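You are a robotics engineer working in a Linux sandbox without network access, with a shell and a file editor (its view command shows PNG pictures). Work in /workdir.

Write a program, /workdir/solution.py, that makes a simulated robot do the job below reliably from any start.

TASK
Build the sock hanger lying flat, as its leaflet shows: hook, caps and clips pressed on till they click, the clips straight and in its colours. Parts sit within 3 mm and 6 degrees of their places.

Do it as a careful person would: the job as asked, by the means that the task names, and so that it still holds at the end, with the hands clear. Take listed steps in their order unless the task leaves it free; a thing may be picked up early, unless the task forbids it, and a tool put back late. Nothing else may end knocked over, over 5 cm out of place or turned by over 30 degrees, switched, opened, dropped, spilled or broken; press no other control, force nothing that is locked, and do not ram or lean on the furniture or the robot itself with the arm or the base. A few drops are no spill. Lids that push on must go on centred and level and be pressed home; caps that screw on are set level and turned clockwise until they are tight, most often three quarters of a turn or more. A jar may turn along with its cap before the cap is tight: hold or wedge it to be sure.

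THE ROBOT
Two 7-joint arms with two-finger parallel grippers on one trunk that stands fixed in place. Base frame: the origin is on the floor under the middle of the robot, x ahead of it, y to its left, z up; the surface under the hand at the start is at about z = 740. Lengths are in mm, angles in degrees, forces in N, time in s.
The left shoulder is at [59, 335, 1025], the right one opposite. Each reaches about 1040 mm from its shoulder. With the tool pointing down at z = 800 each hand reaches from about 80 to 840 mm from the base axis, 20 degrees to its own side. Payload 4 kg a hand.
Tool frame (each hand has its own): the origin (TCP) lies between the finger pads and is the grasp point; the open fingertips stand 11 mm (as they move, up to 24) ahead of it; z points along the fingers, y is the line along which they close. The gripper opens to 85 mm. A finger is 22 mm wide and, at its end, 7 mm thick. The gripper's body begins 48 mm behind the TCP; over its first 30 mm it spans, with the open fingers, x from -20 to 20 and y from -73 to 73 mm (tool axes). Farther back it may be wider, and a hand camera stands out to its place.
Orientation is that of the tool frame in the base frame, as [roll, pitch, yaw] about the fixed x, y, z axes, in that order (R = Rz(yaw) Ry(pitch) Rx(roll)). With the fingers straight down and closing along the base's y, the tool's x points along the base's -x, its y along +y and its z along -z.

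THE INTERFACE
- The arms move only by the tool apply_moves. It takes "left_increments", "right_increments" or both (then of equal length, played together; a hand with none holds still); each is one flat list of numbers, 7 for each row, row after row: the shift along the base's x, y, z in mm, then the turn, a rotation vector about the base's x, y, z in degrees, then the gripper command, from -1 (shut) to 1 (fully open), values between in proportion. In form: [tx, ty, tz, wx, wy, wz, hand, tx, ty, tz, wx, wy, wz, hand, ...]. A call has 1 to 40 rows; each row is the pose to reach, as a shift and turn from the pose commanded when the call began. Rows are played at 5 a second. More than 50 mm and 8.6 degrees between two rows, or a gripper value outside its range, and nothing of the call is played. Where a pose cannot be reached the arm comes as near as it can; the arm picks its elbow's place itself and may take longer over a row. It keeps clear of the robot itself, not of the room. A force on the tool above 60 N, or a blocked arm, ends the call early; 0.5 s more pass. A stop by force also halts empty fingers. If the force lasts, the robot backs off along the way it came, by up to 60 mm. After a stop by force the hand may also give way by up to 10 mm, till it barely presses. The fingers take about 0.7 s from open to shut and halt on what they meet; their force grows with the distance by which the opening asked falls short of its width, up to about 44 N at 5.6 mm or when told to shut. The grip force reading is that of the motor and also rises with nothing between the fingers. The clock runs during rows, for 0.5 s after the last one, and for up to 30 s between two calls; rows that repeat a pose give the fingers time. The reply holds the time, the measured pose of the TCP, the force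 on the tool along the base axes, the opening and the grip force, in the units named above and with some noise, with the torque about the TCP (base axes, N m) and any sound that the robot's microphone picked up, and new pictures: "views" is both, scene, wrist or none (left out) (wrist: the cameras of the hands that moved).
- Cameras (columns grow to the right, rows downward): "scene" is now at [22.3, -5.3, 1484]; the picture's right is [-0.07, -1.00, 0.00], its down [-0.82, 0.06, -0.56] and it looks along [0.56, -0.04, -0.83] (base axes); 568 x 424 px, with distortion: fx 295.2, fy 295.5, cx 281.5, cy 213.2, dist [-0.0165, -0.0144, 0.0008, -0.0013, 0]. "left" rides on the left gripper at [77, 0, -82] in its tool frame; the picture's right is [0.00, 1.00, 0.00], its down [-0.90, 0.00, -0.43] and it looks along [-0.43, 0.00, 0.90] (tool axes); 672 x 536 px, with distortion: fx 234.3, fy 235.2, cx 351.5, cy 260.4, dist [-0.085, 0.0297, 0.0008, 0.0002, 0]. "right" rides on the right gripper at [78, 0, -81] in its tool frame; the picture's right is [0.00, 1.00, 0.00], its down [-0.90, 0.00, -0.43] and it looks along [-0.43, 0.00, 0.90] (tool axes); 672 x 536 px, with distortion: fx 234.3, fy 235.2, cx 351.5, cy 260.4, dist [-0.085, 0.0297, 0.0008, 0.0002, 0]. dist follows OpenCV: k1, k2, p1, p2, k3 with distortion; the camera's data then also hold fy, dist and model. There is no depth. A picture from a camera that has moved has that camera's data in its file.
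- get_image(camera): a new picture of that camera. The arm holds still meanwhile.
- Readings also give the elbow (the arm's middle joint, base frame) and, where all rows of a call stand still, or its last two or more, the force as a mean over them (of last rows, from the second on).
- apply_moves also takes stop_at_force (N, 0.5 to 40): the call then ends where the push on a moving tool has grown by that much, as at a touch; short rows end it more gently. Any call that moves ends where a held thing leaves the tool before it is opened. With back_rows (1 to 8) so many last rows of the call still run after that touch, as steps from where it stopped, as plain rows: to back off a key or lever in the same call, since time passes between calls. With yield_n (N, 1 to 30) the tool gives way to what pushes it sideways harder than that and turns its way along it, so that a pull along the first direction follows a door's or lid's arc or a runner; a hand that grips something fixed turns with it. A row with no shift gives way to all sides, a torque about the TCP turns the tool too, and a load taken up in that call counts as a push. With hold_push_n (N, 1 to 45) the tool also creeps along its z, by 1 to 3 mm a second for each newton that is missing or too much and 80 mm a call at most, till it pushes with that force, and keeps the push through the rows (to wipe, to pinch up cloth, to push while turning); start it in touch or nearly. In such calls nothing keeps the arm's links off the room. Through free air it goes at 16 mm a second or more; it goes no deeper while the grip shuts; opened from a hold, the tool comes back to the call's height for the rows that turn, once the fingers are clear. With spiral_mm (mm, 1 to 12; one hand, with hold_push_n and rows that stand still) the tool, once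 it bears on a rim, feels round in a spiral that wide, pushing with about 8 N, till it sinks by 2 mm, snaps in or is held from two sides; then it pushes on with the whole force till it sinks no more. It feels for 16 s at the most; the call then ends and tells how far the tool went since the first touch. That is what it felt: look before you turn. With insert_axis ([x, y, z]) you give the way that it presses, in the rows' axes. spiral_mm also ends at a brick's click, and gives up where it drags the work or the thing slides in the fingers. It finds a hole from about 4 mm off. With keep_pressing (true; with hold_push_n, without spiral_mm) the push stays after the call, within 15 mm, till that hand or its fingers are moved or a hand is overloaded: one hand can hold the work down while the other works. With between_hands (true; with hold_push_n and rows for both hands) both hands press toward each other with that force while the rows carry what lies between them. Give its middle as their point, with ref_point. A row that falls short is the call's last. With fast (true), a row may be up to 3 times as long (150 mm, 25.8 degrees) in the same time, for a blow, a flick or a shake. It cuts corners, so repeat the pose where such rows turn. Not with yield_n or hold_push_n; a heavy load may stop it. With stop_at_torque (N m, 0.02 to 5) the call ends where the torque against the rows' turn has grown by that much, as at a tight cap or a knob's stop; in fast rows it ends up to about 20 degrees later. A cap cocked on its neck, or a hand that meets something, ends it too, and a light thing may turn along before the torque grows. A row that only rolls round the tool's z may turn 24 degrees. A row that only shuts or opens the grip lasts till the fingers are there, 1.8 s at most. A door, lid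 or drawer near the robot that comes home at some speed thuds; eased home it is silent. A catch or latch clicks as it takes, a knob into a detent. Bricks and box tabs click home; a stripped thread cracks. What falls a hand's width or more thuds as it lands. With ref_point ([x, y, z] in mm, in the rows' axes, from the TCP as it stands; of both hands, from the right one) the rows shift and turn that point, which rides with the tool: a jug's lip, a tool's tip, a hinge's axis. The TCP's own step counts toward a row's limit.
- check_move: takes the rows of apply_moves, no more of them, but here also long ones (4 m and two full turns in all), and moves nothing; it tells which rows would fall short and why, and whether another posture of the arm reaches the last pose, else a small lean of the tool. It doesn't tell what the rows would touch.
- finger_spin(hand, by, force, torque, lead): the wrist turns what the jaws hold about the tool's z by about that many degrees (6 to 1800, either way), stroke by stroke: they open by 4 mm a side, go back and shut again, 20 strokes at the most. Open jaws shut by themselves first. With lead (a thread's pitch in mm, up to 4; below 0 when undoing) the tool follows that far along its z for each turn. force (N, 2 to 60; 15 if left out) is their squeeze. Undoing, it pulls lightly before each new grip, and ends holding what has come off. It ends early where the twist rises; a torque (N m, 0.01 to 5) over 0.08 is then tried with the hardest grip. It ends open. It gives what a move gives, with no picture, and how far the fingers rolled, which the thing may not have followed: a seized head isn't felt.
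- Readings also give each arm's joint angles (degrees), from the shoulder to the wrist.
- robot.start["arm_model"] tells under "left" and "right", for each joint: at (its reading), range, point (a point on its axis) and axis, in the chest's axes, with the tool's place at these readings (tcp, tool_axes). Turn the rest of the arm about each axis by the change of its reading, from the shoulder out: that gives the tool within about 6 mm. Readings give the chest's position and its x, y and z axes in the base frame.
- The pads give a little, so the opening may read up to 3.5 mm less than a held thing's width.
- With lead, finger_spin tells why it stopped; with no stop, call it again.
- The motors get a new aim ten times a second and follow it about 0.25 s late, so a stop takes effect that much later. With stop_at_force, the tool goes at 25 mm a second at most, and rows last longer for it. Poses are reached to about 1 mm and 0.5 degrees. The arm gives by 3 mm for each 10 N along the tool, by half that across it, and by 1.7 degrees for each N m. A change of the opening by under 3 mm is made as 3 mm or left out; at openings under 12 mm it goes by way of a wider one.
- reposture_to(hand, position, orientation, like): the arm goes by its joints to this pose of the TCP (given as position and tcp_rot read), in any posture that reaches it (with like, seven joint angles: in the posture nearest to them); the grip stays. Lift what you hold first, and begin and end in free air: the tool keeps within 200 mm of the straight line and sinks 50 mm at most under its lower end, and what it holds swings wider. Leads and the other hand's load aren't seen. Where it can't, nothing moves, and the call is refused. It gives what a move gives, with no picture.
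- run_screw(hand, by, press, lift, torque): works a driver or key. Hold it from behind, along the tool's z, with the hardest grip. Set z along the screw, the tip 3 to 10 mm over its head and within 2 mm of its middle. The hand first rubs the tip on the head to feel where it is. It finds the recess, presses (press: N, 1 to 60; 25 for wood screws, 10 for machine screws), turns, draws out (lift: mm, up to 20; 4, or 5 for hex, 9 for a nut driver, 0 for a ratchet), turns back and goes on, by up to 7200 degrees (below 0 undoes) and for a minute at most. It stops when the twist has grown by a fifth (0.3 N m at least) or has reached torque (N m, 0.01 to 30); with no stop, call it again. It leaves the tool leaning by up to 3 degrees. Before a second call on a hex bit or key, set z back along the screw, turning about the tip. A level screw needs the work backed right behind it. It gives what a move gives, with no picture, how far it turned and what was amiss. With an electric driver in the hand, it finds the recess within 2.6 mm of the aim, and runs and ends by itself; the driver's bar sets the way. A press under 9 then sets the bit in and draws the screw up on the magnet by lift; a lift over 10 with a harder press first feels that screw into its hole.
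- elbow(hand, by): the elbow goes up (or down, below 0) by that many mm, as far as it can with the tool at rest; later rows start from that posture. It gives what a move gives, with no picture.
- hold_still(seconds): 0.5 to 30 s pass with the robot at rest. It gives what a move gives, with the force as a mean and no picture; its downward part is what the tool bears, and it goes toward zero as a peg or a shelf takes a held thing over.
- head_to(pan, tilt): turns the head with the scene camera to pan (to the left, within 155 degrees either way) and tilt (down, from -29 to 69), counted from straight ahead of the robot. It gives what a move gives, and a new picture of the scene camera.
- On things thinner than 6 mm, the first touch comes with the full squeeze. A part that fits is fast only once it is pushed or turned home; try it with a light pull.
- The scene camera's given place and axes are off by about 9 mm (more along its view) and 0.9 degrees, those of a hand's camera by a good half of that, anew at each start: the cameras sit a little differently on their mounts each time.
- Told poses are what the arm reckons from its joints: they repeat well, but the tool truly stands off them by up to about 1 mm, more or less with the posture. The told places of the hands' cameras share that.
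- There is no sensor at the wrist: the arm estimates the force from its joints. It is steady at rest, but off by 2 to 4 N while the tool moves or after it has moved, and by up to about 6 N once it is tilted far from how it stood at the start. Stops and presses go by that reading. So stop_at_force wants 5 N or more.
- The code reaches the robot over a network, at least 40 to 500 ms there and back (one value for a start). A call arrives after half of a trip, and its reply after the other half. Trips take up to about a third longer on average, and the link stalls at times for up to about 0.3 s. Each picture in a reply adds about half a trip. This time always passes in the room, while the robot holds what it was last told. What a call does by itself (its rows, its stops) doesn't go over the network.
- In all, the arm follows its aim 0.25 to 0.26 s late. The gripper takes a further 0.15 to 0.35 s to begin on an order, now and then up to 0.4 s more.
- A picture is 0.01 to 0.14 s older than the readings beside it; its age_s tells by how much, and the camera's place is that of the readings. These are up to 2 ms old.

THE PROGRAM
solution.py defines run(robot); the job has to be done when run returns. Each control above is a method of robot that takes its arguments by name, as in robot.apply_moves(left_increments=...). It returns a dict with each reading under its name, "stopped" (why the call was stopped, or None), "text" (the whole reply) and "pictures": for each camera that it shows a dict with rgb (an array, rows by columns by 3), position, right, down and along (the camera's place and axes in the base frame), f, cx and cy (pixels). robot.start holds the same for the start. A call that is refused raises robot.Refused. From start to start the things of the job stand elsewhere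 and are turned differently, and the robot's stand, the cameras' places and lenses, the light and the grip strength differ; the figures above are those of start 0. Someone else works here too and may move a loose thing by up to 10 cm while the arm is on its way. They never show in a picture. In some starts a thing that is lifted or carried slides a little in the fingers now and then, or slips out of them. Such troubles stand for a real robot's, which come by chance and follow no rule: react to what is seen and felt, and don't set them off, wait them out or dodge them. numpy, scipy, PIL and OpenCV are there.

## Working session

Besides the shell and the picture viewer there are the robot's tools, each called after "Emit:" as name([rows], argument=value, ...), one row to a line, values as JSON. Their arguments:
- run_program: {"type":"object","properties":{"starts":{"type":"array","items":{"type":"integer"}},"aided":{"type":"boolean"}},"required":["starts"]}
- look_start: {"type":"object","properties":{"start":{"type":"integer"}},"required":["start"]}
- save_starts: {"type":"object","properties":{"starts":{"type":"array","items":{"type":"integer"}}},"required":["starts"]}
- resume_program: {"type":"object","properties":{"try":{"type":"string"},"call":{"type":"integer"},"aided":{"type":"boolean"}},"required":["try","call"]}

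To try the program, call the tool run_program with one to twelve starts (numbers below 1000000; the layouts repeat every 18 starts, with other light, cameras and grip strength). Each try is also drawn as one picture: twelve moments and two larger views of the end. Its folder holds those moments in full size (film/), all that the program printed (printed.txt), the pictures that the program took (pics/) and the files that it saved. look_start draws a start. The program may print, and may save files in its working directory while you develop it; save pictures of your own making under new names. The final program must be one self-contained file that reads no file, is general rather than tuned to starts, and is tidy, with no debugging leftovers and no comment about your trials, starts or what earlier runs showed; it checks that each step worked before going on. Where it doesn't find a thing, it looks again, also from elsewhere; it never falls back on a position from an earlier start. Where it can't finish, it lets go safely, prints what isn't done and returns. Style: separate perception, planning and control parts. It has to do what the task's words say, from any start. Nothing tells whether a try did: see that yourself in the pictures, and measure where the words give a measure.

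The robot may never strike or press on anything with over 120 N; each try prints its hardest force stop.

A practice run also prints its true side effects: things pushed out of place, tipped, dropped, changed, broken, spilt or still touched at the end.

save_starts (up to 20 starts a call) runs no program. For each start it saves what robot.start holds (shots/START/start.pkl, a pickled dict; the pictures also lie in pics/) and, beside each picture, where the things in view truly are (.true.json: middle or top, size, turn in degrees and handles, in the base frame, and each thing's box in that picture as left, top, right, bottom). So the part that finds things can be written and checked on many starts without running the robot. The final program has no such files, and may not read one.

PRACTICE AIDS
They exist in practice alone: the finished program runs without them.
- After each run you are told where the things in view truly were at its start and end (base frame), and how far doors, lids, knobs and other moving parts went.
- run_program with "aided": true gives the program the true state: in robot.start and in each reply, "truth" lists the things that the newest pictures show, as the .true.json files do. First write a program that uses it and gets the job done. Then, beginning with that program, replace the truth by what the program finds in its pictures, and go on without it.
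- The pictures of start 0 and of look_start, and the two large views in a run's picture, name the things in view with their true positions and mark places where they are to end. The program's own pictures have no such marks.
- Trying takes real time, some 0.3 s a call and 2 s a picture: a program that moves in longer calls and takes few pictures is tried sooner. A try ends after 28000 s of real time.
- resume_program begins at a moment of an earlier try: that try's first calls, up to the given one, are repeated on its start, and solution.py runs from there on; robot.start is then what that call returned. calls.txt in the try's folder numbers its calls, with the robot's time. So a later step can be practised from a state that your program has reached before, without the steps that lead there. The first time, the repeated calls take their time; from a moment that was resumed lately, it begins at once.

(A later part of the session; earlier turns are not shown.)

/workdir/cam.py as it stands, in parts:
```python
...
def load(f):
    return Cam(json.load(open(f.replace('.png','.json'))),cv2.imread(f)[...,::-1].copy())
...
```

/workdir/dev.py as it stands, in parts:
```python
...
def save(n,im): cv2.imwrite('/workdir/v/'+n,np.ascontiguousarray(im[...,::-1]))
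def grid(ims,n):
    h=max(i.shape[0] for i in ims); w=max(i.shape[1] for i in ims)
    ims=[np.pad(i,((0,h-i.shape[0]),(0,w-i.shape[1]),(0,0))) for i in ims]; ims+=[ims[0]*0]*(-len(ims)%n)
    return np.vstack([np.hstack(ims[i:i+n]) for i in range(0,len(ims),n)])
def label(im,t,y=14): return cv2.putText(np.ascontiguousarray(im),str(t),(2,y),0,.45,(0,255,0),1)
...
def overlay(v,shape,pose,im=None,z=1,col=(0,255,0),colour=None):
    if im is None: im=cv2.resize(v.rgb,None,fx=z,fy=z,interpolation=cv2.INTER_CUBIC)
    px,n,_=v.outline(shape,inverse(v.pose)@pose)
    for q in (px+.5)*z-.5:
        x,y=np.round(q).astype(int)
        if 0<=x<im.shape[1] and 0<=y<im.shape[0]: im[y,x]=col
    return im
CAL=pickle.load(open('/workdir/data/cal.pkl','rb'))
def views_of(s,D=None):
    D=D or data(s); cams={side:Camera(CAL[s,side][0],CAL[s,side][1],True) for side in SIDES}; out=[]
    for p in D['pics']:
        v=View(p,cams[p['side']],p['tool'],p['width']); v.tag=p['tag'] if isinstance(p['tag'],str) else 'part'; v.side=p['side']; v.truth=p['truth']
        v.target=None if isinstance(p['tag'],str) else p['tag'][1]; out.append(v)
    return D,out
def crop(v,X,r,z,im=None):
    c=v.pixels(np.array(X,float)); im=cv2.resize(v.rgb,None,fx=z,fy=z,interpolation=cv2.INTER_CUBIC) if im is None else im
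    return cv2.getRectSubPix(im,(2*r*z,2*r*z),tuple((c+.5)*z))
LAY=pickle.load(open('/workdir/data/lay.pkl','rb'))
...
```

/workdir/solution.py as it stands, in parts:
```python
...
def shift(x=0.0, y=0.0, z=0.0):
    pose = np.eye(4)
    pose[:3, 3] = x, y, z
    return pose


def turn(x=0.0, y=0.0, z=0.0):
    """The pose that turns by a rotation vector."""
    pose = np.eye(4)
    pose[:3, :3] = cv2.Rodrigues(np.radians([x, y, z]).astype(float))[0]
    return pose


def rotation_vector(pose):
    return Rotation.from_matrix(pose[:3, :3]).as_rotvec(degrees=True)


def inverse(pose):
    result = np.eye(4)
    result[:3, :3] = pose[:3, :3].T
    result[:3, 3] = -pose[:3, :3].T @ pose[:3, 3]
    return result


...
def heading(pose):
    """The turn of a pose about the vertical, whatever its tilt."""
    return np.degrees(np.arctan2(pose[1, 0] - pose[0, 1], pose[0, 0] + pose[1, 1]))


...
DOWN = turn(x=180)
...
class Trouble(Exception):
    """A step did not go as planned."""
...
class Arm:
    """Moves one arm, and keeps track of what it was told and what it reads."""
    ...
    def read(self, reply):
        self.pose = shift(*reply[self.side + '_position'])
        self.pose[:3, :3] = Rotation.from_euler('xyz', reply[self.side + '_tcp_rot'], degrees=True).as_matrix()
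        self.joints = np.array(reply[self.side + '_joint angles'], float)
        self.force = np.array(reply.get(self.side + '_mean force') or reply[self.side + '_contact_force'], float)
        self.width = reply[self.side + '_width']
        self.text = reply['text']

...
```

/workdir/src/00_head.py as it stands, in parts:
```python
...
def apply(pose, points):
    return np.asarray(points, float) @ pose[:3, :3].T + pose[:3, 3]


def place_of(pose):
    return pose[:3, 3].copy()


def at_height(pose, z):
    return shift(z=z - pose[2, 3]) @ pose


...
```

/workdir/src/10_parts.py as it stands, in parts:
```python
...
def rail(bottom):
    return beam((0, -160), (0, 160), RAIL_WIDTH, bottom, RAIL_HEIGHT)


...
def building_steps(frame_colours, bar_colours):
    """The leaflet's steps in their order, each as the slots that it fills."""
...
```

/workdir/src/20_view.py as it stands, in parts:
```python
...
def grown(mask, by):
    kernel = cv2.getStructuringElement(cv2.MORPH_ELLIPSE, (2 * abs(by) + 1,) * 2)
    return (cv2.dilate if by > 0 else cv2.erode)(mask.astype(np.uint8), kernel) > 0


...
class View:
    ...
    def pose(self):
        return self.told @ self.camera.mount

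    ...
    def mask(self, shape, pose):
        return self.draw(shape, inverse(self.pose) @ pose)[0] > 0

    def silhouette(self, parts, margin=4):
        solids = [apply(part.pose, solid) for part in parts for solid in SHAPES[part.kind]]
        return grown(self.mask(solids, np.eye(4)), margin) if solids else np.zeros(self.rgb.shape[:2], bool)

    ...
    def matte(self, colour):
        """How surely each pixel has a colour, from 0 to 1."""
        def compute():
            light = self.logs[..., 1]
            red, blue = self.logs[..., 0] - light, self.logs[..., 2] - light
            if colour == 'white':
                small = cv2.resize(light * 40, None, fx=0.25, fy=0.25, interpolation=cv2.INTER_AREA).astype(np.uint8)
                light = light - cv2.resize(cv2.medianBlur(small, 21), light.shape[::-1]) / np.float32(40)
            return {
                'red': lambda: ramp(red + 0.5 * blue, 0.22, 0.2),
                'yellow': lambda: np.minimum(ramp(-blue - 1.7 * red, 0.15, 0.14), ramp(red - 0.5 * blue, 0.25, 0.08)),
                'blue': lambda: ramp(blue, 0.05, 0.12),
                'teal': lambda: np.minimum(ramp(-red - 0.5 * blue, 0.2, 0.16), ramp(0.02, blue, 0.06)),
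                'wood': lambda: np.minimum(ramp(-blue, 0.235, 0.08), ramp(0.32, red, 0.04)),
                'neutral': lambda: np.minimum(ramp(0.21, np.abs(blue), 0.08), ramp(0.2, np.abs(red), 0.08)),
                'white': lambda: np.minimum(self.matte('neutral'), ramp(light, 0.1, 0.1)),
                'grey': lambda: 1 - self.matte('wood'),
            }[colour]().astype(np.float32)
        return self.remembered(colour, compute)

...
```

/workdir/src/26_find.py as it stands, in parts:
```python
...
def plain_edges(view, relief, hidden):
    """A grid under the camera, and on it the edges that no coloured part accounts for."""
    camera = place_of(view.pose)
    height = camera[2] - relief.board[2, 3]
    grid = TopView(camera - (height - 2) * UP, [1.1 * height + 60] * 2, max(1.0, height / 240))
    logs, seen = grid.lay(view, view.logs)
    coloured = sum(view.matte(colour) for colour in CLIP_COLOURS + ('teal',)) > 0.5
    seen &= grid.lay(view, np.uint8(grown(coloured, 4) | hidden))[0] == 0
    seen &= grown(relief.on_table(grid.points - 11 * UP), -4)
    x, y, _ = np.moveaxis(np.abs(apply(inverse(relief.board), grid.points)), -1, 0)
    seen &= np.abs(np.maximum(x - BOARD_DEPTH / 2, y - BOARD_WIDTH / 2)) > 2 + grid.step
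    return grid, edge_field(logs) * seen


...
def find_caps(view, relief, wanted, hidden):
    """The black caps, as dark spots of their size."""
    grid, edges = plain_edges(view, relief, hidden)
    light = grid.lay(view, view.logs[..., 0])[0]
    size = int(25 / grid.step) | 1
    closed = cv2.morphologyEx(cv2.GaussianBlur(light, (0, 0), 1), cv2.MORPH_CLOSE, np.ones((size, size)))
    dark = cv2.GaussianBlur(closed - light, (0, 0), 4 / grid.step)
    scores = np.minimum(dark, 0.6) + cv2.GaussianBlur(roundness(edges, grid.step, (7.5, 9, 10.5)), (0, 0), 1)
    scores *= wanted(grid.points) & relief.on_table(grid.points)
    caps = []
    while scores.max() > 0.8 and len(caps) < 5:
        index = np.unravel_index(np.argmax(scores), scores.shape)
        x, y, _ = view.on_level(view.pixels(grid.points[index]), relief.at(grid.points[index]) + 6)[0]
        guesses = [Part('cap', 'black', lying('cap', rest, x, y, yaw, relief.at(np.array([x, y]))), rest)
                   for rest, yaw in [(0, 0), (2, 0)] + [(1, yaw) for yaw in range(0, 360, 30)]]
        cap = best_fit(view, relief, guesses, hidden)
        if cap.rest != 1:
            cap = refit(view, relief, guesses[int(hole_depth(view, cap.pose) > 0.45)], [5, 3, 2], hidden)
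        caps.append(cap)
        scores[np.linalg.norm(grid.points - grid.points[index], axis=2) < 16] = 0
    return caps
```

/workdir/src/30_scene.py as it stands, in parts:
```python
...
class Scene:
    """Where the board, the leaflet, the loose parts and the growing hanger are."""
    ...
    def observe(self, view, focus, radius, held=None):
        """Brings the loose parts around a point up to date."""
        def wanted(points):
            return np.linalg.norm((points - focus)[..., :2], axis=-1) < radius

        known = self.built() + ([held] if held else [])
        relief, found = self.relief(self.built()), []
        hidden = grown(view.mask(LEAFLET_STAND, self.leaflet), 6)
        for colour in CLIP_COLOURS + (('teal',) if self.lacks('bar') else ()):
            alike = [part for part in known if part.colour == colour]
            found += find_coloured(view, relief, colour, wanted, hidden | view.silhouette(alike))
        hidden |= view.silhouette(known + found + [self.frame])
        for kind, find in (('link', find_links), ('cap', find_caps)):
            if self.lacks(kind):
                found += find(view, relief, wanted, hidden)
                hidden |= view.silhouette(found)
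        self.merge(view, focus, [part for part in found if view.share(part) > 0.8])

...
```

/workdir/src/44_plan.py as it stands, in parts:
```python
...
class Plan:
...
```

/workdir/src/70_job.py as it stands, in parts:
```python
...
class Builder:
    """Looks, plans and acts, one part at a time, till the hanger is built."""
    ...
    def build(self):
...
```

```bash
cd /workdir; cat dev.py t_plan.py; cat solution.py | head -150; ls runs; ls data
```

```text
import pickle,glob,time,sys
for _f in sorted(glob.glob('/workdir/src/*.py')): exec(compile(open(_f).read(),_f,'exec'))
np.set_printoptions(suppress=True,precision=2,linewidth=200)
def data(s): return pickle.load(open(f'/workdir/data/{s}.pkl','rb'))
def save(n,im): cv2.imwrite('/workdir/v/'+n,np.ascontiguousarray(im[...,::-1]))
def grid(ims,n):
    h=max(i.shape[0] for i in ims); w=max(i.shape[1] for i in ims)
    ims=[np.pad(i,((0,h-i.shape[0]),(0,w-i.shape[1]),(0,0))) for i in ims]; ims+=[ims[0]*0]*(-len(ims)%n)
    return np.vstack([np.hstack(ims[i:i+n]) for i in range(0,len(ims),n)])
def label(im,t,y=14): return cv2.putText(np.ascontiguousarray(im),str(t),(2,y),0,.45,(0,255,0),1)
def nominal(D):
    F=np.array([t for t in D['things'] if 'frame' in t['name']][0]['centre'])
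    fx,y0=515+50*round((F[0]-515)/50),-15+50*round((F[1]+15)/50)
    if abs(F[0]-548)<2: fx=615
    return fx-65,y0
def true_pose(t):
    k=t['name'].split()[-1]; c=(np.min(HULLS[k],0)+np.max(HULLS[k],0))/2
    return shift(*t['centre'])@turn(z=t['yaw']+90)@shift(*-c)
def cast_of(D,side):
    bx,y0=nominal(D); X,Y=np.meshgrid(np.arange(-150,150,5)+bx,np.arange(-420,420,5)+y0); B=np.stack([X,Y,X*0+749],-1)
    p=[p for p in D['pics'] if p['side']==side and p['tag']=='cal'][1]; v=View(p,Camera(),p['tool'],p['width']); uv=v.pixels(B)
    l=sample(v.logs,uv)[sample(v.clear,uv)>0]; return np.median(l-l[:,1:2],0)-WOOD_TINT
def overlay(v,shape,pose,im=None,z=1,col=(0,255,0),colour=None):
    if im is None: im=cv2.resize(v.rgb,None,fx=z,fy=z,interpolation=cv2.INTER_CUBIC)
    px,n,_=v.outline(shape,inverse(v.pose)@pose)
    for q in (px+.5)*z-.5:
        x,y=np.round(q).astype(int)
        if 0<=x<im.shape[1] and 0<=y<im.shape[0]: im[y,x]=col
    return im
CAL=pickle.load(open('/workdir/data/cal.pkl','rb'))
def views_of(s,D=None):
    D=D or data(s); cams={side:Camera(CAL[s,side][0],CAL[s,side][1],True) for side in SIDES}; out=[]
    for p in D['pics']:
        v=View(p,cams[p['side']],p['tool'],p['width']); v.tag=p['tag'] if isinstance(p['tag'],str) else 'part'; v.side=p['side']; v.truth=p['truth']
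        v.target=None if isinstance(p['tag'],str) else p['tag'][1]; out.append(v)
    return D,out
def crop(v,X,r,z,im=None):
    c=v.pixels(np.array(X,float)); im=cv2.resize(v.rgb,None,fx=z,fy=z,interpolation=cv2.INTER_CUBIC) if im is None else im
    return cv2.getRectSubPix(im,(2*r*z,2*r*z),tuple((c+.5)*z))
LAY=pickle.load(open('/workdir/data/lay.pkl','rb'))
def hidden_of(s,v): return grown(v.mask(SHAPES['frame'],CAL[s,v.side][2])|v.mask(LEAFLET_STAND,LAY[s][2]),6)
from dev import *
st_all={}
def scene_of(s):
    D,ws=views_of(s); B,rim,L=LAY[s]
    sc=Scene(B,rim,at_height(CAL[s,'left'][2],749)); sc.leaflet=L
    sc.steps=building_steps('red yellow blue blue yellow red'.split(),'blue red yellow yellow red blue'.split())
    for v in ws:
        h=v.pose[2,3]-749
        if v.tag in('survey','cal') and h>270: sc.observe(v,place_of(v.pose),.95*h)
    n0=len(sc.loose)
    from collections import Counter
    c=Counter(p.name for p in sc.loose)
    for v in ws:
        if v.tag=='part': sc.observe(v,np.array(v.target['centre']),110)
    c2=Counter(p.name for p in sc.loose)
    print(s,n0,len(sc.loose),dict(c),dict(c2) if c2!=c else '',flush=True)
    return sc,D['start']
if __name__=='__main__':
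    out={}
    for s in range(18):
        sc,st=scene_of(s); out[s]=([(p.kind,p.colour,p.pose,p.rest,p.score) for p in sc.loose],st)
    pickle.dump(out,open('data/scenes.pkl','wb'))
"""Builds the sock hanger that the leaflet shows, with the two hand cameras as the only eyes.

Lengths are in mm, angles in degrees, forces in N. A pose is a 4 x 4 matrix.
"""
import itertools
from dataclasses import dataclass, field

import cv2
import numpy as np
from scipy.optimize import least_squares
from scipy.spatial import ConvexHull
from scipy.spatial.transform import Rotation


# ======================================================================================
# Geometry
# ======================================================================================

SIDES = ('left', 'right')
UP = np.array([0.0, 0.0, 1.0])


def shift(x=0.0, y=0.0, z=0.0):
    pose = np.eye(4)
    pose[:3, 3] = x, y, z
    return pose


def turn(x=0.0, y=0.0, z=0.0):
    """The pose that turns by a rotation vector."""
    pose = np.eye(4)
    pose[:3, :3] = cv2.Rodrigues(np.radians([x, y, z]).astype(float))[0]
    return pose


def rotation_vector(pose):
    return Rotation.from_matrix(pose[:3, :3]).as_rotvec(degrees=True)


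def inverse(pose):
    result = np.eye(4)
    result[:3, :3] = pose[:3, :3].T
    result[:3, 3] = -pose[:3, :3].T @ pose[:3, 3]
    return result


def apply(pose, points):
    return np.asarray(points, float) @ pose[:3, :3].T + pose[:3, 3]


def place_of(pose):
    return pose[:3, 3].copy()


def at_height(pose, z):
    return shift(z=z - pose[2, 3]) @ pose


def turned_about(pose, point, vector):
    return shift(*point) @ turn(*vector) @ shift(*-np.asarray(point)) @ pose


def heading(pose):
    """The turn of a pose about the vertical, whatever its tilt."""
    return np.degrees(np.arctan2(pose[1, 0] - pose[0, 1], pose[0, 0] + pose[1, 1]))


def wrap(angle):
    return (angle + 180.0) % 360.0 - 180.0


def distance(a, b):
    """The level distance between two poses."""
    return float(np.hypot(*(a[:2, 3] - b[:2, 3])))


DOWN = turn(x=180)


def tool_axes(yaw=0.0, pitch=0.0, roll=0.0):
    """Fingers down, the camera toward yaw; pitch leans the fingertips toward the camera's side."""
    return turn(z=yaw) @ turn(y=-pitch) @ turn(x=roll) @ DOWN


class Trouble(Exception):
    """A step did not go as planned."""


# ======================================================================================
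# Planning: the arm's reach and the room
# ======================================================================================

CAMERA_IN_TOOL = np.array([77.0, 0.0, -82.0])
HAND_BALLS = np.array([  # x, y, z in the tool frame and radius
    [0, 0, 5, 22], [0, 30, -20, 22], [0, -30, -20, 22], [0, 52, -60, 23], [0, -52, -60, 23],
    [0, 0, -90, 42], [77, 0, -92, 34], [0, 0, -150, 48], [0, 0, -230, 48], [0, 0, -310, 55]], float)
ELBOW_RADIUS = 80.0
JOINT_MARGIN = np.array([12.0, 8.0, 12.0, 5.0, 12.0, 6.0, 12.0])
LEAST_ELBOW_BEND, LEAST_WRIST_BEND = 22.0, 17.0
ROW_SHIFT, ROW_TURN = 45.0, 8.0


class Kinematics:
    """One arm's joints, and how they move when the tool is led along a path."""

    def __init__(self, start, side):
        model, chest = start['arm_model'][side], np.array(start['chest position'])
        self.zero = np.array(model['at'], float)
        self.points = np.array(model['point']) + chest
        self.axes = np.array(model['axis']) / np.linalg.norm(model['axis'], axis=1)[:, None]
        self.cross = np.array([np.cross(np.eye(3), axis) for axis in self.axes])
        self.tool = shift(*(np.array(model['tcp']) + chest))
        self.tool[:3, :3] = Rotation.from_matrix(np.array(model['tool_axes']).T).as_matrix()
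        limits = np.array(model['range'])
        self.low, self.high = limits[:, 0] + JOINT_MARGIN, limits[:, 1] - JOINT_MARGIN
        self.low[3], self.low[5] = LEAST_ELBOW_BEND, LEAST_WRIST_BEND
        self.shoulder = self.points[1]

    def forward(self, joints):
        """The tool's pose, a point on each joint's axis, and the Jacobian (m and rad)."""
        angles = np.radians(joints - self.zero)[:, None, None]
        turns = np.eye(3) + np.sin(angles) * self.cross + (1 - np.cos(angles)) * self.cross @ self.cross
        pose, points, axes = np.eye(4), np.empty((7, 3)), np.empty((7, 3))
        for i, (point, rotation) in enumerate(zip(self.points, turns)):
            points[i], axes[i] = pose[:3, :3] @ point + pose[:3, 3], pose[:3, :3] @ self.axes[i]
            pose[:3, :3] = pose[:3, :3] @ rotation
            pose[:3, 3] = points[i] - pose[:3, :3] @ point
        pose = pose @ self.tool
        return pose, points, np.vstack([np.cross(axes, pose[:3, 3] - points).T / 1000, axes.T])

    def follow(self, joints, goal):
        """The joints after the least motion that brings the tool to a near pose, or None."""
        for _ in range(8):
            pose, _, jacobian = self.forward(joints)
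            twist = goal[:3, :3] @ pose[:3, :3].T
            error = np.r_[(goal[:3, 3] - pose[:3, 3]) / 1000, (twist - twist.T)[[2, 0, 1], [1, 2, 0]] / 2]
            if np.abs(error).max() < 1e-3:
                return joints
            step = np.linalg.solve(jacobian @ jacobian.T + 1e-5 * np.eye(6), error)
            joints = joints + np.degrees(jacobian.T @ step)
        return None

    def swivel(self, joints):
        """How far the elbow has swung to the left of its highest place."""
        points = self.forward(joints)[1]
        reach = points[5] - points[1]
        left = np.cross(UP, reach)
        top = np.cross(reach, left)
        elbow = points[3] - points[1]
        return np.degrees(np.arctan2(elbow @ left / np.linalg.norm(left), elbow @ top / np.linalg.norm(top)))
002_start0
003_start0
005_start0
006_start0
007_start0
008_start0
009_start0
010_start0
011_start0
011_start16
012_start0
012_start16
013_start0
013_start1
013_start2
013_start3
013_start4
013_start5
013_start6
013_start7
013_start8
014_start10
014_start11
014_start12
014_start13
014_start14
014_start15
014_start16
014_start17
014_start9
0.pkl
1.pkl
10.pkl
11.pkl
12.pkl
13.pkl
14.pkl
15.pkl
16.pkl
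17.pkl
2.pkl
3.pkl
4.pkl
5.pkl
6.pkl
7.pkl
8.pkl
9.pkl
cal.pkl
lay.pkl
```

View /workdir/start0/pics/000_scene.png

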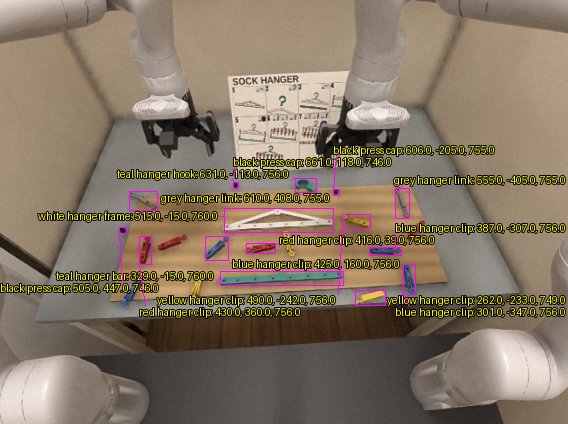

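```bash
cd /workdir; ls runs/014_start9 runs/014_start9/pics | head -30; head -20 runs/014_start9/calls.txt | cut -c1-300; cat lg 2>/dev/null | head -30; ls -la lg; cat dev_data.py | head -80
```

```text
runs/014_start9:
calls.txt
data.pkl
film
film.png
log.txt
pics
printed.txt
solution.py

runs/014_start9/pics:
000_left.json
000_left.png
000_right.json
000_right.png
000_scene.json
000_scene.png
004_left.json
004_left.png
010_right.json
010_right.png
014_left.json
014_left.png
016_left.json
016_left.png
019_left.json
019_left.png
023_left.json
023_left.png
025_left.json
1 5.2 s apply_moves
2 6.7 s apply_moves
3 7.2 s get_image
4 10.8 s reposture_to
5 16.4 s apply_moves
6 17.9 s apply_moves
7 18.3 s get_image
8 20.2 s apply_moves
9 21.8 s apply_moves
10 22.2 s get_image
11 24.1 s apply_moves
12 24.5 s get_image
13 27.7 s apply_moves
14 28.1 s get_image
15 31.4 s reposture_to
16 34.3 s apply_moves
17 34.7 s get_image
18 37.6 s apply_moves
19 37.9 s get_image
20 40.8 s reposture_to
#!/bin/bash
cat $(ls -d runs/* | tail -1)/log.txt | sed 's/  */ /g; s/stopped in row//; s/: the force on the tool ch.*ged//; s/ T \[[^]]*\]//' | grep -vE '(830|900|860|790|800|787|1000)\. ?\] at' | cut -c1-200
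-rwxr-xr-x 1 agent agent 210 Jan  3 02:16 lg

import pickle
LOG=open('log.txt','w')
def P(*a): print(*a,file=LOG,flush=True)
def view_pose(X,d,yaw,pitch,roll=0,lean=0,sh=None,ray=-10):
    R=tool_axes(yaw,pitch,roll)
    if lean:
        r=np.r_[(X-sh)[:2],0]; r/=np.linalg.norm(r); R=turn(*(np.cross(r,UP)*lean))@R
    dr=R[:3,:3]@np.array([np.sin(np.radians(ray)),0,np.cos(np.radians(ray))])
    return shift(*(X-d*dr-R[:3,:3]@CAMERA_IN_TOOL))@R
def run(robot):
    D=[]; T={}
    arms={s:Arm(robot,s) for s in SIDES}; room=Room()
    def pic(a,tag):
        o=robot.get_image(camera=a.side)
        p=dict(o['pictures'][a.side]); p.update(tag=tag,side=a.side,tool=a.pose,truth=o['truth'],width=a.width,joints=a.joints); D.append(p)
        for t in o['truth']:
            for k in [k for k in T if k[0]==t['name'] and np.hypot(k[1]-t['centre'][0],k[2]-t['centre'][1])<8]: del T[k]
            T[(t['name'],*t['centre'][:2])]=t
    def go(a,goals,tag=''):
        K=a.kinematics
        for sw in (None,0,12,-12,24,-24):
            q=a.joints if sw is None else K.with_swivel(a.joints,sw)
            if sw is None and abs(K.swivel(q))>30: continue
            if q is None: continue
            e=K.rehearse(q,goals,room)
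            if e is not None:
                if sw is not None:
                    a.swing_elbow(q); P('swivel',sw,K.swivel(a.joints).round(1),a.text.split('\n')[0])
                try: a.move(*goals)
                except Trouble as x: P('TROUBLE',x)
                P(a.side,tag[-28:] if tag[:1]=='(' else tag,a.pose[:3,3],a.joints,'pred err',abs(e-a.joints).max().round(1),'sw',K.swivel(a.joints).round(),K.swivel(e).round(),'elbow',K.forward(a.joints)[1][3].round(),a.text.split('\n')[0])
                return True
        return False
    def look(a,X,d,yaw,pitch,roll=0,tag='',ray=-10):
        for lean in (0,10,-10,20,-20,30):
            g=view_pose(np.array(X,float),d,yaw,pitch,roll,lean,a.kinematics.shoulder,ray)
            if go(a,[g],f'{tag} lean {lean}'): pic(a,tag); return True
        P('cannot look',a.side,tag); return False
    sg={'left':1,'right':-1}
    try:
        for s,a in arms.items():
            p=dict(robot.start['pictures'][s]); p.update(tag='start',side=s,tool=a.pose,truth=robot.start['truth'],width=a.width); D.append(p)
        for s,a in arms.items():
            P(go(a,[shift(380,sg[s]*280,1000)@tool_axes(0,20)],'home')); pic(a,'home')
        F=np.array([t for t in T.values() if 'frame' in t['name']][0]['centre'])
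        fx,y0=515+50*round((F[0]-515)/50),-15+50*round((F[1]+15)/50); bx=fx-65
        room.left_wall,room.right_wall=y0+620,y0-620
        park=lambda a:go(a,[shift(250,sg[a.side]*360,1000)@tool_axes(0,0)],'park')
        park(arms['right'])
        for s,a in arms.items():
            for dx,pt in ((-20,0),(80,15)):
                look(a,[bx+dx,y0+sg[s]*280,749],330,0,pt,tag='survey',ray=-pt)
            for d,yaw,pitch,roll in ((250,-70*sg[s],10,0),(300,0,10,0),(250,60*sg[s],10,0),(220,0,10,-25*sg[s]),(160,0,10,0)):
                look(a,F,d,yaw,pitch,roll,'cal')
            if s=='right':
                for dy in (-10,-170): look(a,[fx+235,y0+dy,790],190,0,20,tag='leaflet',ray=5)
                go(a,[shift(fx-50,y0+sg[s]*150,900)@tool_axes(0,10)])
            room.leaflet=shift(fx+215,y0,740)
            done=[]
            while True:
                todo=[t for t in T.values() if (t['centre'][1]>y0)==(s=='left') and 'frame' not in t['name'] and not any(np.linalg.norm(np.array(t['centre'])-c)<8 for c in done)]
                if not todo: break
                t=min(todo,key=lambda t:np.hypot(*(np.array(t['centre'])-a.pose[:3,3])[:2])); done.append(np.array(t['centre']))
                yaw=0 if 'cap' in t['name'] else (t['yaw']+90+90)%180-90
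                look(a,t['centre'],170,yaw,10,tag=('part',t),ray=-10) or look(a,t['centre'],200,0,10,tag=('part',t),ray=-10)
            room.leaflet=None
            go(a,[at_height(a.aim,900)]); park(a)
    finally:
        pickle.dump(dict(pics=D,things=list(T.values()),start={k:v for k,v in robot.start.items() if k!='pictures'}),open('data.pkl','wb'))
```

```bash
cd /workdir; df -h . /tmp | cat; du -sh runs data; cat /tmp/bash_jobs.1000/e90c3550f22c/stdout | tail -4 | cut -c1-100; cat runs/014_start9/pics/004_left.json; head -c 1500 runs/014_start9/printed.txt; cat t_find.py
```

```text
Filesystem      Size  Used Avail Use% Mounted on
/dev/vda        252G  3.7G   78G   5% /
/dev/vda        252G  3.7G   78G   5% /
1.5G	runs
669M	data
11 21 23 {'white frame': 1, 'red clip': 4, 'yellow clip': 4, 'blue clip': 4, 'teal bar': 1, 'grey li
12 21 22 {'white frame': 1, 'red clip': 4, 'yellow clip': 4, 'blue clip': 4, 'teal bar': 1, 'black c
13 21 25 {'white frame': 1, 'red clip': 4, 'yellow clip': 4, 'blue clip': 4, 'teal bar': 1, 'grey li
14 22 22 {'white frame': 1, 'red clip': 4, 'yellow clip': 4, 'blue clip': 4, 'teal bar': 1, 'black c
{"position": [422.8, 281.0, 1102.4], "right": [0.0036, -1.0, 0.0006], "down": [-0.9956, -0.0035, 0.0934], "along": [-0.0934, -0.0009, -0.9956], "f": 234.3, "cx": 351.5, "cy": 260.4, "fy": 235.2, "dist": [-0.085, 0.0297, 0.0008, 0.0002, 0], "model": "radial", "age_s": 0.038}from dev import *
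def match(p,things):
    c=apply(p.pose,(HULLS[p.kind].min(0)+HULLS[p.kind].max(0))/2)
    ts=[t for t in things if t['name'].split()[-1]==p.kind and t['name'].split()[0]==p.colour]
    if not ts: return None,None
    t=min(ts,key=lambda t:np.linalg.norm(t['centre']-c)); return t,c-t['centre']
if __name__=='__main__':
  tag=sys.argv[1]; R=[]; bad=[]
  for s in eval(sys.argv[2]):
    D,ws=views_of(s); B=LAY[s][0]; rel=Relief(B,LAY[s][1])
    for v in ws:
        if v.tag!=tag: continue
        t0=time.time(); ps=[]
        cam=place_of(v.pose)
        for col in CLIP_COLOURS+('teal',):
            ps+=find_coloured(v,rel,col,lambda P:np.linalg.norm((P-cam)[:,:2],axis=1)<.7*(cam[2]-749),np.zeros(v.rgb.shape[:2],bool))
        for p in ps:
            t,e=match(p,D['things'])
            tilt=np.degrees(np.arccos(np.clip(p.pose[2,2],-1,1))); inside=(v.clear[v.mask(SHAPES[p.kind],p.pose)]).mean()
            px=v.pixels(apply(p.pose,HULLS[p.kind])); whole=inside>.97 and (px>3).all() and (px<[668,532]).all()
            if t is None or np.linalg.norm(e)>25: 
                if whole and p.score<.6: bad.append(label(crop(v,p.middle,70,2,overlay(v,SHAPES[p.kind],p.pose,z=2)),f'{s} ? {p.kind} r{p.rest} {p.score:.2f}'))
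                continue
            dy=wrap(heading(p.pose)-t['yaw']-90) if t['tilt']<45 else 0
            if not whole: continue
            R.append((p.kind,*e,dy,tilt-t['tilt'],p.score))
            if np.abs(e).max()>3.5 or abs(dy)>3 or abs(tilt-t['tilt'])>15 or p.score<.55:
                bad.append(label(label(crop(v,p.middle,70,2,overlay(v,SHAPES[p.kind],p.pose,z=2)),f"{s} r{p.rest} {p.score:.2f} t{t['tilt']}/{tilt:.0f}"),f'{e.round(1)} {dy:.0f}',30))
    print(s,len(ps),'%.1fs'%(time.time()-t0),end='; ',flush=True)
  for k in ('clip','hook','bar'):
    a=np.array([r[1:] for r in R if r[0]==k]); print('\n',k,len(a),'median',np.median(a,0),'p90',np.percentile(abs(a),90,0),'score p5',np.percentile(a[:,-1],5))
  print(len(bad))
  if bad: save('ov.png',grid(bad[:42],7))
```

```bash
cd /workdir; kill -- -$(cat /tmp/bash_jobs.1000/e90c3550f22c/pid); cat > t_cap2.py <<'EOF'
from dev import *
import sys
def scene0(s):
    B,rim,L=LAY[s]
    sc=Scene(B,rim,at_height(CAL[s,'left'][2],749)); sc.leaflet=L
    sc.steps=building_steps('red yellow blue blue yellow red'.split(),'blue red yellow yellow red blue'.split())
    return sc
if __name__=='__main__':
  ims=[]; rec=[]
  for s in eval(sys.argv[1]):
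    D,ws=views_of(s)
    caps=[np.array(t['centre']) for t in D['things'] if 'cap' in t['name']]
    for i,v in enumerate(ws):
        h=v.pose[2,3]-749
        if v.tag=='part': f,r=np.array(v.target['centre']),110
        elif v.tag in('survey','cal') and h>270: f,r=place_of(v.pose),.95*h
        else: continue
        sc=scene0(s); sc.observe(v,f,r)
        for p in sc.loose:
            if p.kind=='cap':
                ok=min(np.linalg.norm((c-p.middle)[:2]) for c in caps)<9
                rec.append((s,i,ok,p.pose,p.rest,p.score))
                if not ok: ims.append(label(crop(v,p.middle,30,2,overlay(v,SHAPES['cap'],p.pose,z=2)),f'{s} {i} r{p.rest} {p.score:.2f}'))
  pickle.dump(rec,open(f'/tmp/caps{sys.argv[2]}.pkl','wb'))
  save(f'ov{sys.argv[2]}.png',grid(ims[:96],12))
  print(len(ims),'false', sum(r[2] for r in rec),'true; true scores',np.percentile([r[5] for r in rec if r[2]],[0,2,10,50]),'false',np.percentile([r[5] for r in rec if not r[2]],[50,90,100]))
EOF
export OMP_NUM_THREADS=1 OPENBLAS_NUM_THREADS=1; (time python3 t_cap2.py 'range(0,9)' a) & (python3 t_cap2.py 'range(9,18)' b); wait
```

```text
50 false 161 true; true scores [0.74 0.83 0.92 0.98] false [0.   0.46 0.7 ]
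68 false 155 true; true scores [0.67 0.79 0.93 0.99] false [0.   0.54 0.84]
real	6m9.728s
user	6m1.456s
sys	0m2.201s
```

```bash
cd /workdir; python3 - <<'EOF'
from dev import *
rec=sum((pickle.load(open(f'/tmp/caps{k}.pkl','rb')) for k in 'ab'),[])
print(sorted(round(r[5],2) for r in rec if not r[2] and r[5]>0))
print(sorted(round(r[5],2) for r in rec if r[2])[:20])
ims=[]
for s in range(18):
    rs=[r for r in rec if r[0]==s and (not r[2] and r[5]>.3 or r[2] and r[5]<.85)]
    if not rs: continue
    D,ws=views_of(s)
    for _,i,ok,pose,rest,score in rs:
        v=ws[i]; ims.append(label(crop(v,apply(pose,MIDDLES['cap']),30,2,overlay(v,SHAPES['cap'],pose,z=2)),f'{s} {int(ok)} r{rest} {score:.2f}'))
save('ov.png',grid(ims,10))
EOF
```

```text
[0.07, 0.21, 0.32, 0.34, 0.35, 0.35, 0.35, 0.36, 0.36, 0.39, 0.4, 0.4, 0.41, 0.42, 0.44, 0.45, 0.45, 0.46, 0.47, 0.48, 0.49, 0.49, 0.5, 0.51, 0.51, 0.51, 0.53, 0.53, 0.55, 0.56, 0.56, 0.58, 0.6, 0.6, 0.6, 0.61, 0.67, 0.7, 0.84]
[0.67, 0.74, 0.74, 0.77, 0.77, 0.79, 0.81, 0.82, 0.82, 0.85, 0.85, 0.85, 0.86, 0.86, 0.87, 0.89, 0.89, 0.9, 0.9, 0.9]
```

View /workdir/v/ov.png

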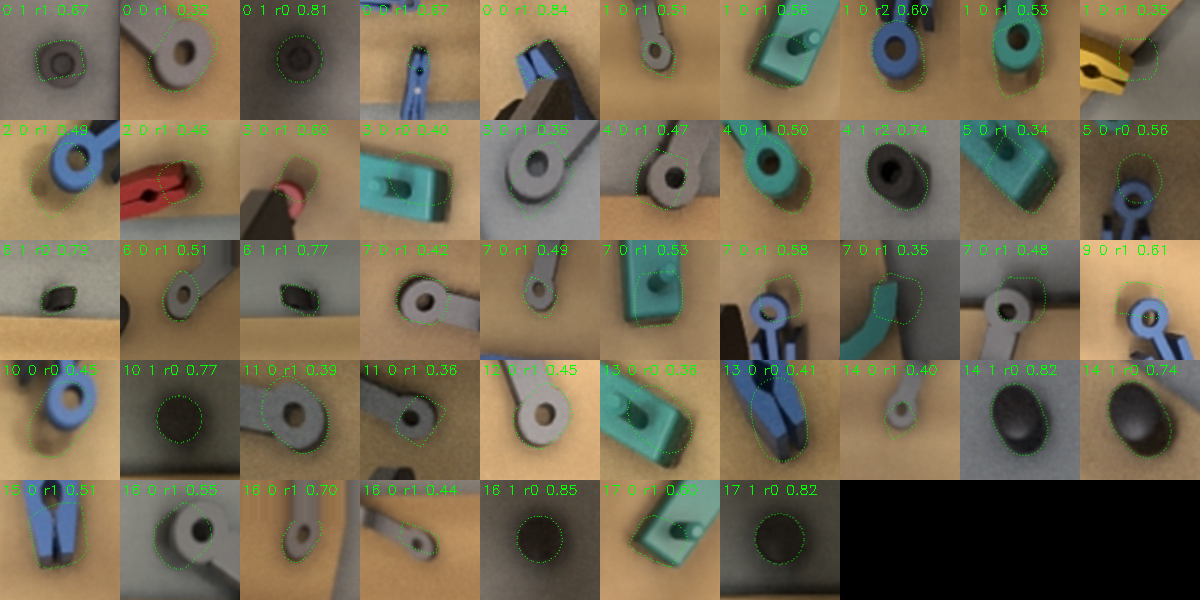

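```bash
cd /workdir; python3 - <<'EOF'
import re
p='src/26_find.py'; s=open(p).read()
s=s.replace("""    coloured = sum(view.matte(colour) for colour in CLIP_COLOURS + ('teal',)) > 0.5
    seen &= grid.lay(view, np.uint8(grown(coloured, 4) | hidden))[0] == 0
""","""    seen &= grid.lay(view, np.uint8(grown(view.matte('coloured') > 0.5, 4) | hidden))[0] == 0
""")
s=s.replace("""        caps.append(cap)
        scores[""","""        if cap.score > 0.65 and view.matte('coloured')[view.mask(SHAPES['cap'], cap.pose)].mean() < 0.15:
            caps.append(cap)
        scores[""")
s=s.replace("""    caps = []
    while scores.max() > 0.8 and len(caps) < 5:
        index""","""    caps = []
    for _ in range(6):
        if scores.max() < 0.8:
            break
        index""")
open(p,'w').write(s)
p='src/20_view.py'; s=open(p).read()
s=s.replace("""                'grey': lambda: 1 - self.matte('wood'),
""","""                'grey': lambda: 1 - self.matte('wood'),
                'coloured': lambda: sum(self.matte(colour) for colour in CLIP_COLOURS + ('teal',)),
""")
open(p,'w').write(s)
p='src/30_scene.py'; s=open(p).read()
s=s.replace("""        hidden |= view.silhouette(known + found + [self.frame])
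""","""        hidden |= view.silhouette(known + found + [self.frame] + [part for part in self.loose if not wanted(part.middle)])
""")
open(p,'w').write(s)
EOF
mkdir -p wrap; cat > wrap/dev_wrap.py <<'EOF'


# ---------------------------------------------------------------- development logging
import pickle, time, traceback, functools
np.set_printoptions(suppress=True, precision=2, linewidth=250)
LOG = open('log.txt', 'w')
DEV = dict(depth=0, calls=0, looks=[], t=0.0, cpu=time.process_time())
def P(*a): print('  ' * DEV['depth'] + ' '.join(str(x) for x in a), file=LOG, flush=True)
def ps(pose): return f'[{pose[0,3]:.1f} {pose[1,3]:.1f} {pose[2,3]:.1f} h{heading(pose):.1f} t{np.degrees(np.arccos(np.clip(pose[2,2],-1,1))):.1f}]'
def ts(pose):
    y = heading(pose @ DOWN); r = rotation_vector(turn(z=-y) @ pose @ DOWN)
    return f'[{pose[0,3]:.1f} {pose[1,3]:.1f} {pose[2,3]:.1f} y{y:.1f} p{-r[1]:.1f} r{r[0]:.1f}]'
def show(x):
    if isinstance(x, Part): return f'{x.name} r{x.rest} {ps(x.pose)} s{x.score:.2f}'
    if isinstance(x, Slot): return f'<{x.name}>'
    if isinstance(x, Grasp): return f'G({show(x.part)} tool{ts(x.tool)} w{x.width:.1f} o{x.opening:.1f})'
    if isinstance(x, Plan): return f'Plan({x.side} {show(x.grasp)} -> {show(x.slot) if x.slot else ps(x.target)})'
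    if isinstance(x, View): return f'view{getattr(x, "number", "")}'
    if isinstance(x, np.ndarray): return (ts(x) if x[2, 2] < -0.2 else ps(x)) if x.shape == (4, 4) else str(x)
    if isinstance(x, (list, tuple)): return '(' + ', '.join(show(y) for y in x[:12]) + ')'
    if isinstance(x, float): return f'{x:.2f}'
    return str(x)[:80]
def traced(owner, name, result=True, args=True):
    f = getattr(owner, name) if owner else globals()[name]
    @functools.wraps(f)
    def g(*a, **k):
        P(f'> {name}', *(show(x) for x in a[1 if owner else 0:] if args)); DEV['depth'] += 1; t0 = time.process_time()
        try: r = f(*a, **k)
        finally: DEV['depth'] -= 1
        if result and r is not None: P(f'< {name}', show(r), f'({time.process_time() - t0:.1f}s)')
        return r
    setattr(owner, name, g) if owner else globals().__setitem__(name, g)
class Spy:
    def __init__(self, robot): self.r, self.start, self.Refused = robot, robot.start, robot.Refused
    def __getattr__(self, name):
        def call(**k):
            try: o = getattr(self.r, name)(**k)
            except self.Refused as x: P('REFUSED', name, x); raise
            DEV['calls'] += 1; DEV['t'] = o.get('t', DEV['t']); DEV['reply'] = o
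            side = k.get('hand') or k.get('camera') or ('left' if 'left_increments' in k else 'right')
            if name != 'get_image':
                pose = shift(*o[side + '_position']); pose[:3, :3] = Rotation.from_euler('xyz', o[side + '_tcp_rot'], degrees=True).as_matrix()
                n = len(k.get(side + '_increments', ())) // 7
                P(f'#{DEV["calls"]} {DEV["t"]:.0f}s {side[0]} {name if not n else n}', ts(pose), 'F', np.array(o.get(side + '_mean force', o[side + '_contact_force'])).round(1), f'w{o[side + "_width"]}',
                  {a: b for a, b in k.items() if a in ('stop_at_force',)} or '', 'STOP ' + str(o['stopped'])[-50:] if o.get('stopped') else '', 'HEARD ' + str(o['heard']) if o.get('heard') else '')
            return o
        return call
_look = Arm.look
def look(self):
    v = _look(self); v.number = DEV['calls'] + 1; b = DEV.get('builder'); sc = b and b.scene
    parts = lambda l: [(p.kind, p.colour, p.pose.copy(), p.rest) for p in l]
    DEV['looks'].append(dict(n=v.number, side=self.side, tool=v.tool, width=v.width, mount=self.camera.mount, cast=self.camera.cast, calibrated=self.camera.calibrated,
        held=self.grasp and parts([self.held])[0], truth=DEV['reply'].get('truth'),
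        scene=sc and dict(board=sc.board, rim=sc.rim, leaflet=sc.leaflet, frame=sc.frame.pose, bar=sc.bar and sc.bar.pose, loose=parts(sc.loose), slots=[(s.colour, s.filled) for s in sc.slots])))
    P(f'#{DEV["calls"]} picture {v.number:03d}_{self.side}')
    return v
Arm.look = look
_observe = Scene.observe
def observe(self, view, focus, radius, held=None):
    t0 = time.process_time(); before = {id(p): (p, p.pose) for p in self.loose}; _observe(self, view, focus, radius, held)
    P(f'observe {show(view)} {np.array(focus)} {radius:.0f} ({time.process_time() - t0:.1f}s)')
    for p in self.loose:
        if id(p) not in before: P('   new', show(p))
        elif p in self.fresh: P('   fresh', show(p), 'moved', (p.pose - before[id(p)][1])[:3, 3])
    for p, _ in before.values():
        if p not in self.loose: P('   gone', show(p))
Scene.observe = observe
_track = Scene.track
def track(self, view, rail, held=None):
    b = rail.pose; f = _track(self, view, rail, held); P('track', rail.kind, f'{f:.2f}', ps(rail.pose), 'moved', ps(inverse(b) @ rail.pose)); return f
Scene.track = track
_held = find_held
def find_held(view, part):
    r = _held(view, part); d = inverse(part.pose) @ r.pose; P('held', show(r), 'moved', d[:3, 3], rotation_vector(d)); return r
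for _n in TRACED_BUILDER.split():
    if hasattr(Builder, _n): traced(Builder, _n)
traced(Planner, 'next_plan', args=False); traced(Scene, 'seat_error'); traced(Scene, 'fill'); traced(Arm, 'press'); traced(None, 'calibrate', args=False)
_init = Builder.__init__
def __init__(self, robot): DEV['builder'] = self; _init(self, robot)
Builder.__init__ = __init__
_Tinit = Trouble.__init__
def _t(self, *a): P('!! TROUBLE', *a); _Tinit(self, *a)
Trouble.__init__ = _t
_run = run
def run(robot):
    try: _run(Spy(robot))
    except Exception: P(traceback.format_exc()); print(traceback.format_exc()[-900:])
    finally:
        P('END', DEV['calls'], 'calls', DEV['t'], 's; cpu', round(time.process_time() - DEV['cpu']))
        pickle.dump(dict(looks=DEV['looks'], start={k: v for k, v in robot.start.items() if k != 'pictures'}), open('looks.pkl', 'wb'))
EOF
cat > build.sh <<'EOF'
#!/bin/bash
# build.sh [final] [extra python lines]
cd /workdir
cat src/*.py > solution.py
if [ "$1" != final ]; then
  printf '\nTRACED_BUILDER = "find_workplace survey read_leaflet look_at review search pick lay_down let_go thread thread_link bring_onto_pin press_with_fingertips mount check_seat recover withdraw straighten inspect"\n' >> solution.py
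  cat wrap/dev_wrap.py >> solution.py
  [ -n "$1" ] && printf '%s\n' "$1" >> solution.py
fi
python3 -c "import ast;ast.parse(open('solution.py').read())" && wc -l solution.py
EOF
chmod +x build.sh; ./build.sh 'MOST_TROUBLES=4'; python3 -m pyflakes solution.py 2>&1 | head
cat > t_plan.py <<'EOF'
from dev import *
from collections import Counter
def scene_of(s):
    D,ws=views_of(s); B,rim,L=LAY[s]
    sc=Scene(B,rim,at_height(CAL[s,'left'][2],749)); sc.leaflet=L
    sc.steps=building_steps('red yellow blue blue yellow red'.split(),'blue red yellow yellow red blue'.split())
    for v in ws:
        h=v.pose[2,3]-749
        if v.tag in('survey','cal') and h>270: sc.observe(v,place_of(v.pose),.95*h)
    n0=len(sc.loose)
    c=Counter(p.name for p in sc.loose)
    for v in ws:
        if v.tag=='part': sc.observe(v,np.array(v.target['centre']),110)
    c2=Counter(p.name for p in sc.loose)
    print(s,n0,len(sc.loose),dict(c) if n0!=21 else '',dict(c2) if c2!=c else '',flush=True)
    return sc,D['start']
if __name__=='__main__':
    for s in eval(sys.argv[1]):
        sc,st=scene_of(s); pickle.dump(([(p.kind,p.colour,p.pose,p.rest,p.score) for p in sc.loose],st),open(f'data/scene{s}.pkl','wb'))
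EOF
export OMP_NUM_THREADS=1 OPENBLAS_NUM_THREADS=1; python3 t_plan.py '[1]' & python3 t_plan.py '[0]'; wait; nohup python3 t_plan.py 'range(2,18)' > /tmp/plan.out 2>&1 &
```

```text
2224 solution.py
python3.13: No module named pyflakes
1 21 22  {'white frame': 1, 'red clip': 4, 'yellow clip': 4, 'blue clip': 4, 'teal bar': 1, 'grey link': 3, 'black cap': 4, 'teal hook': 1}
0 21 21  
```

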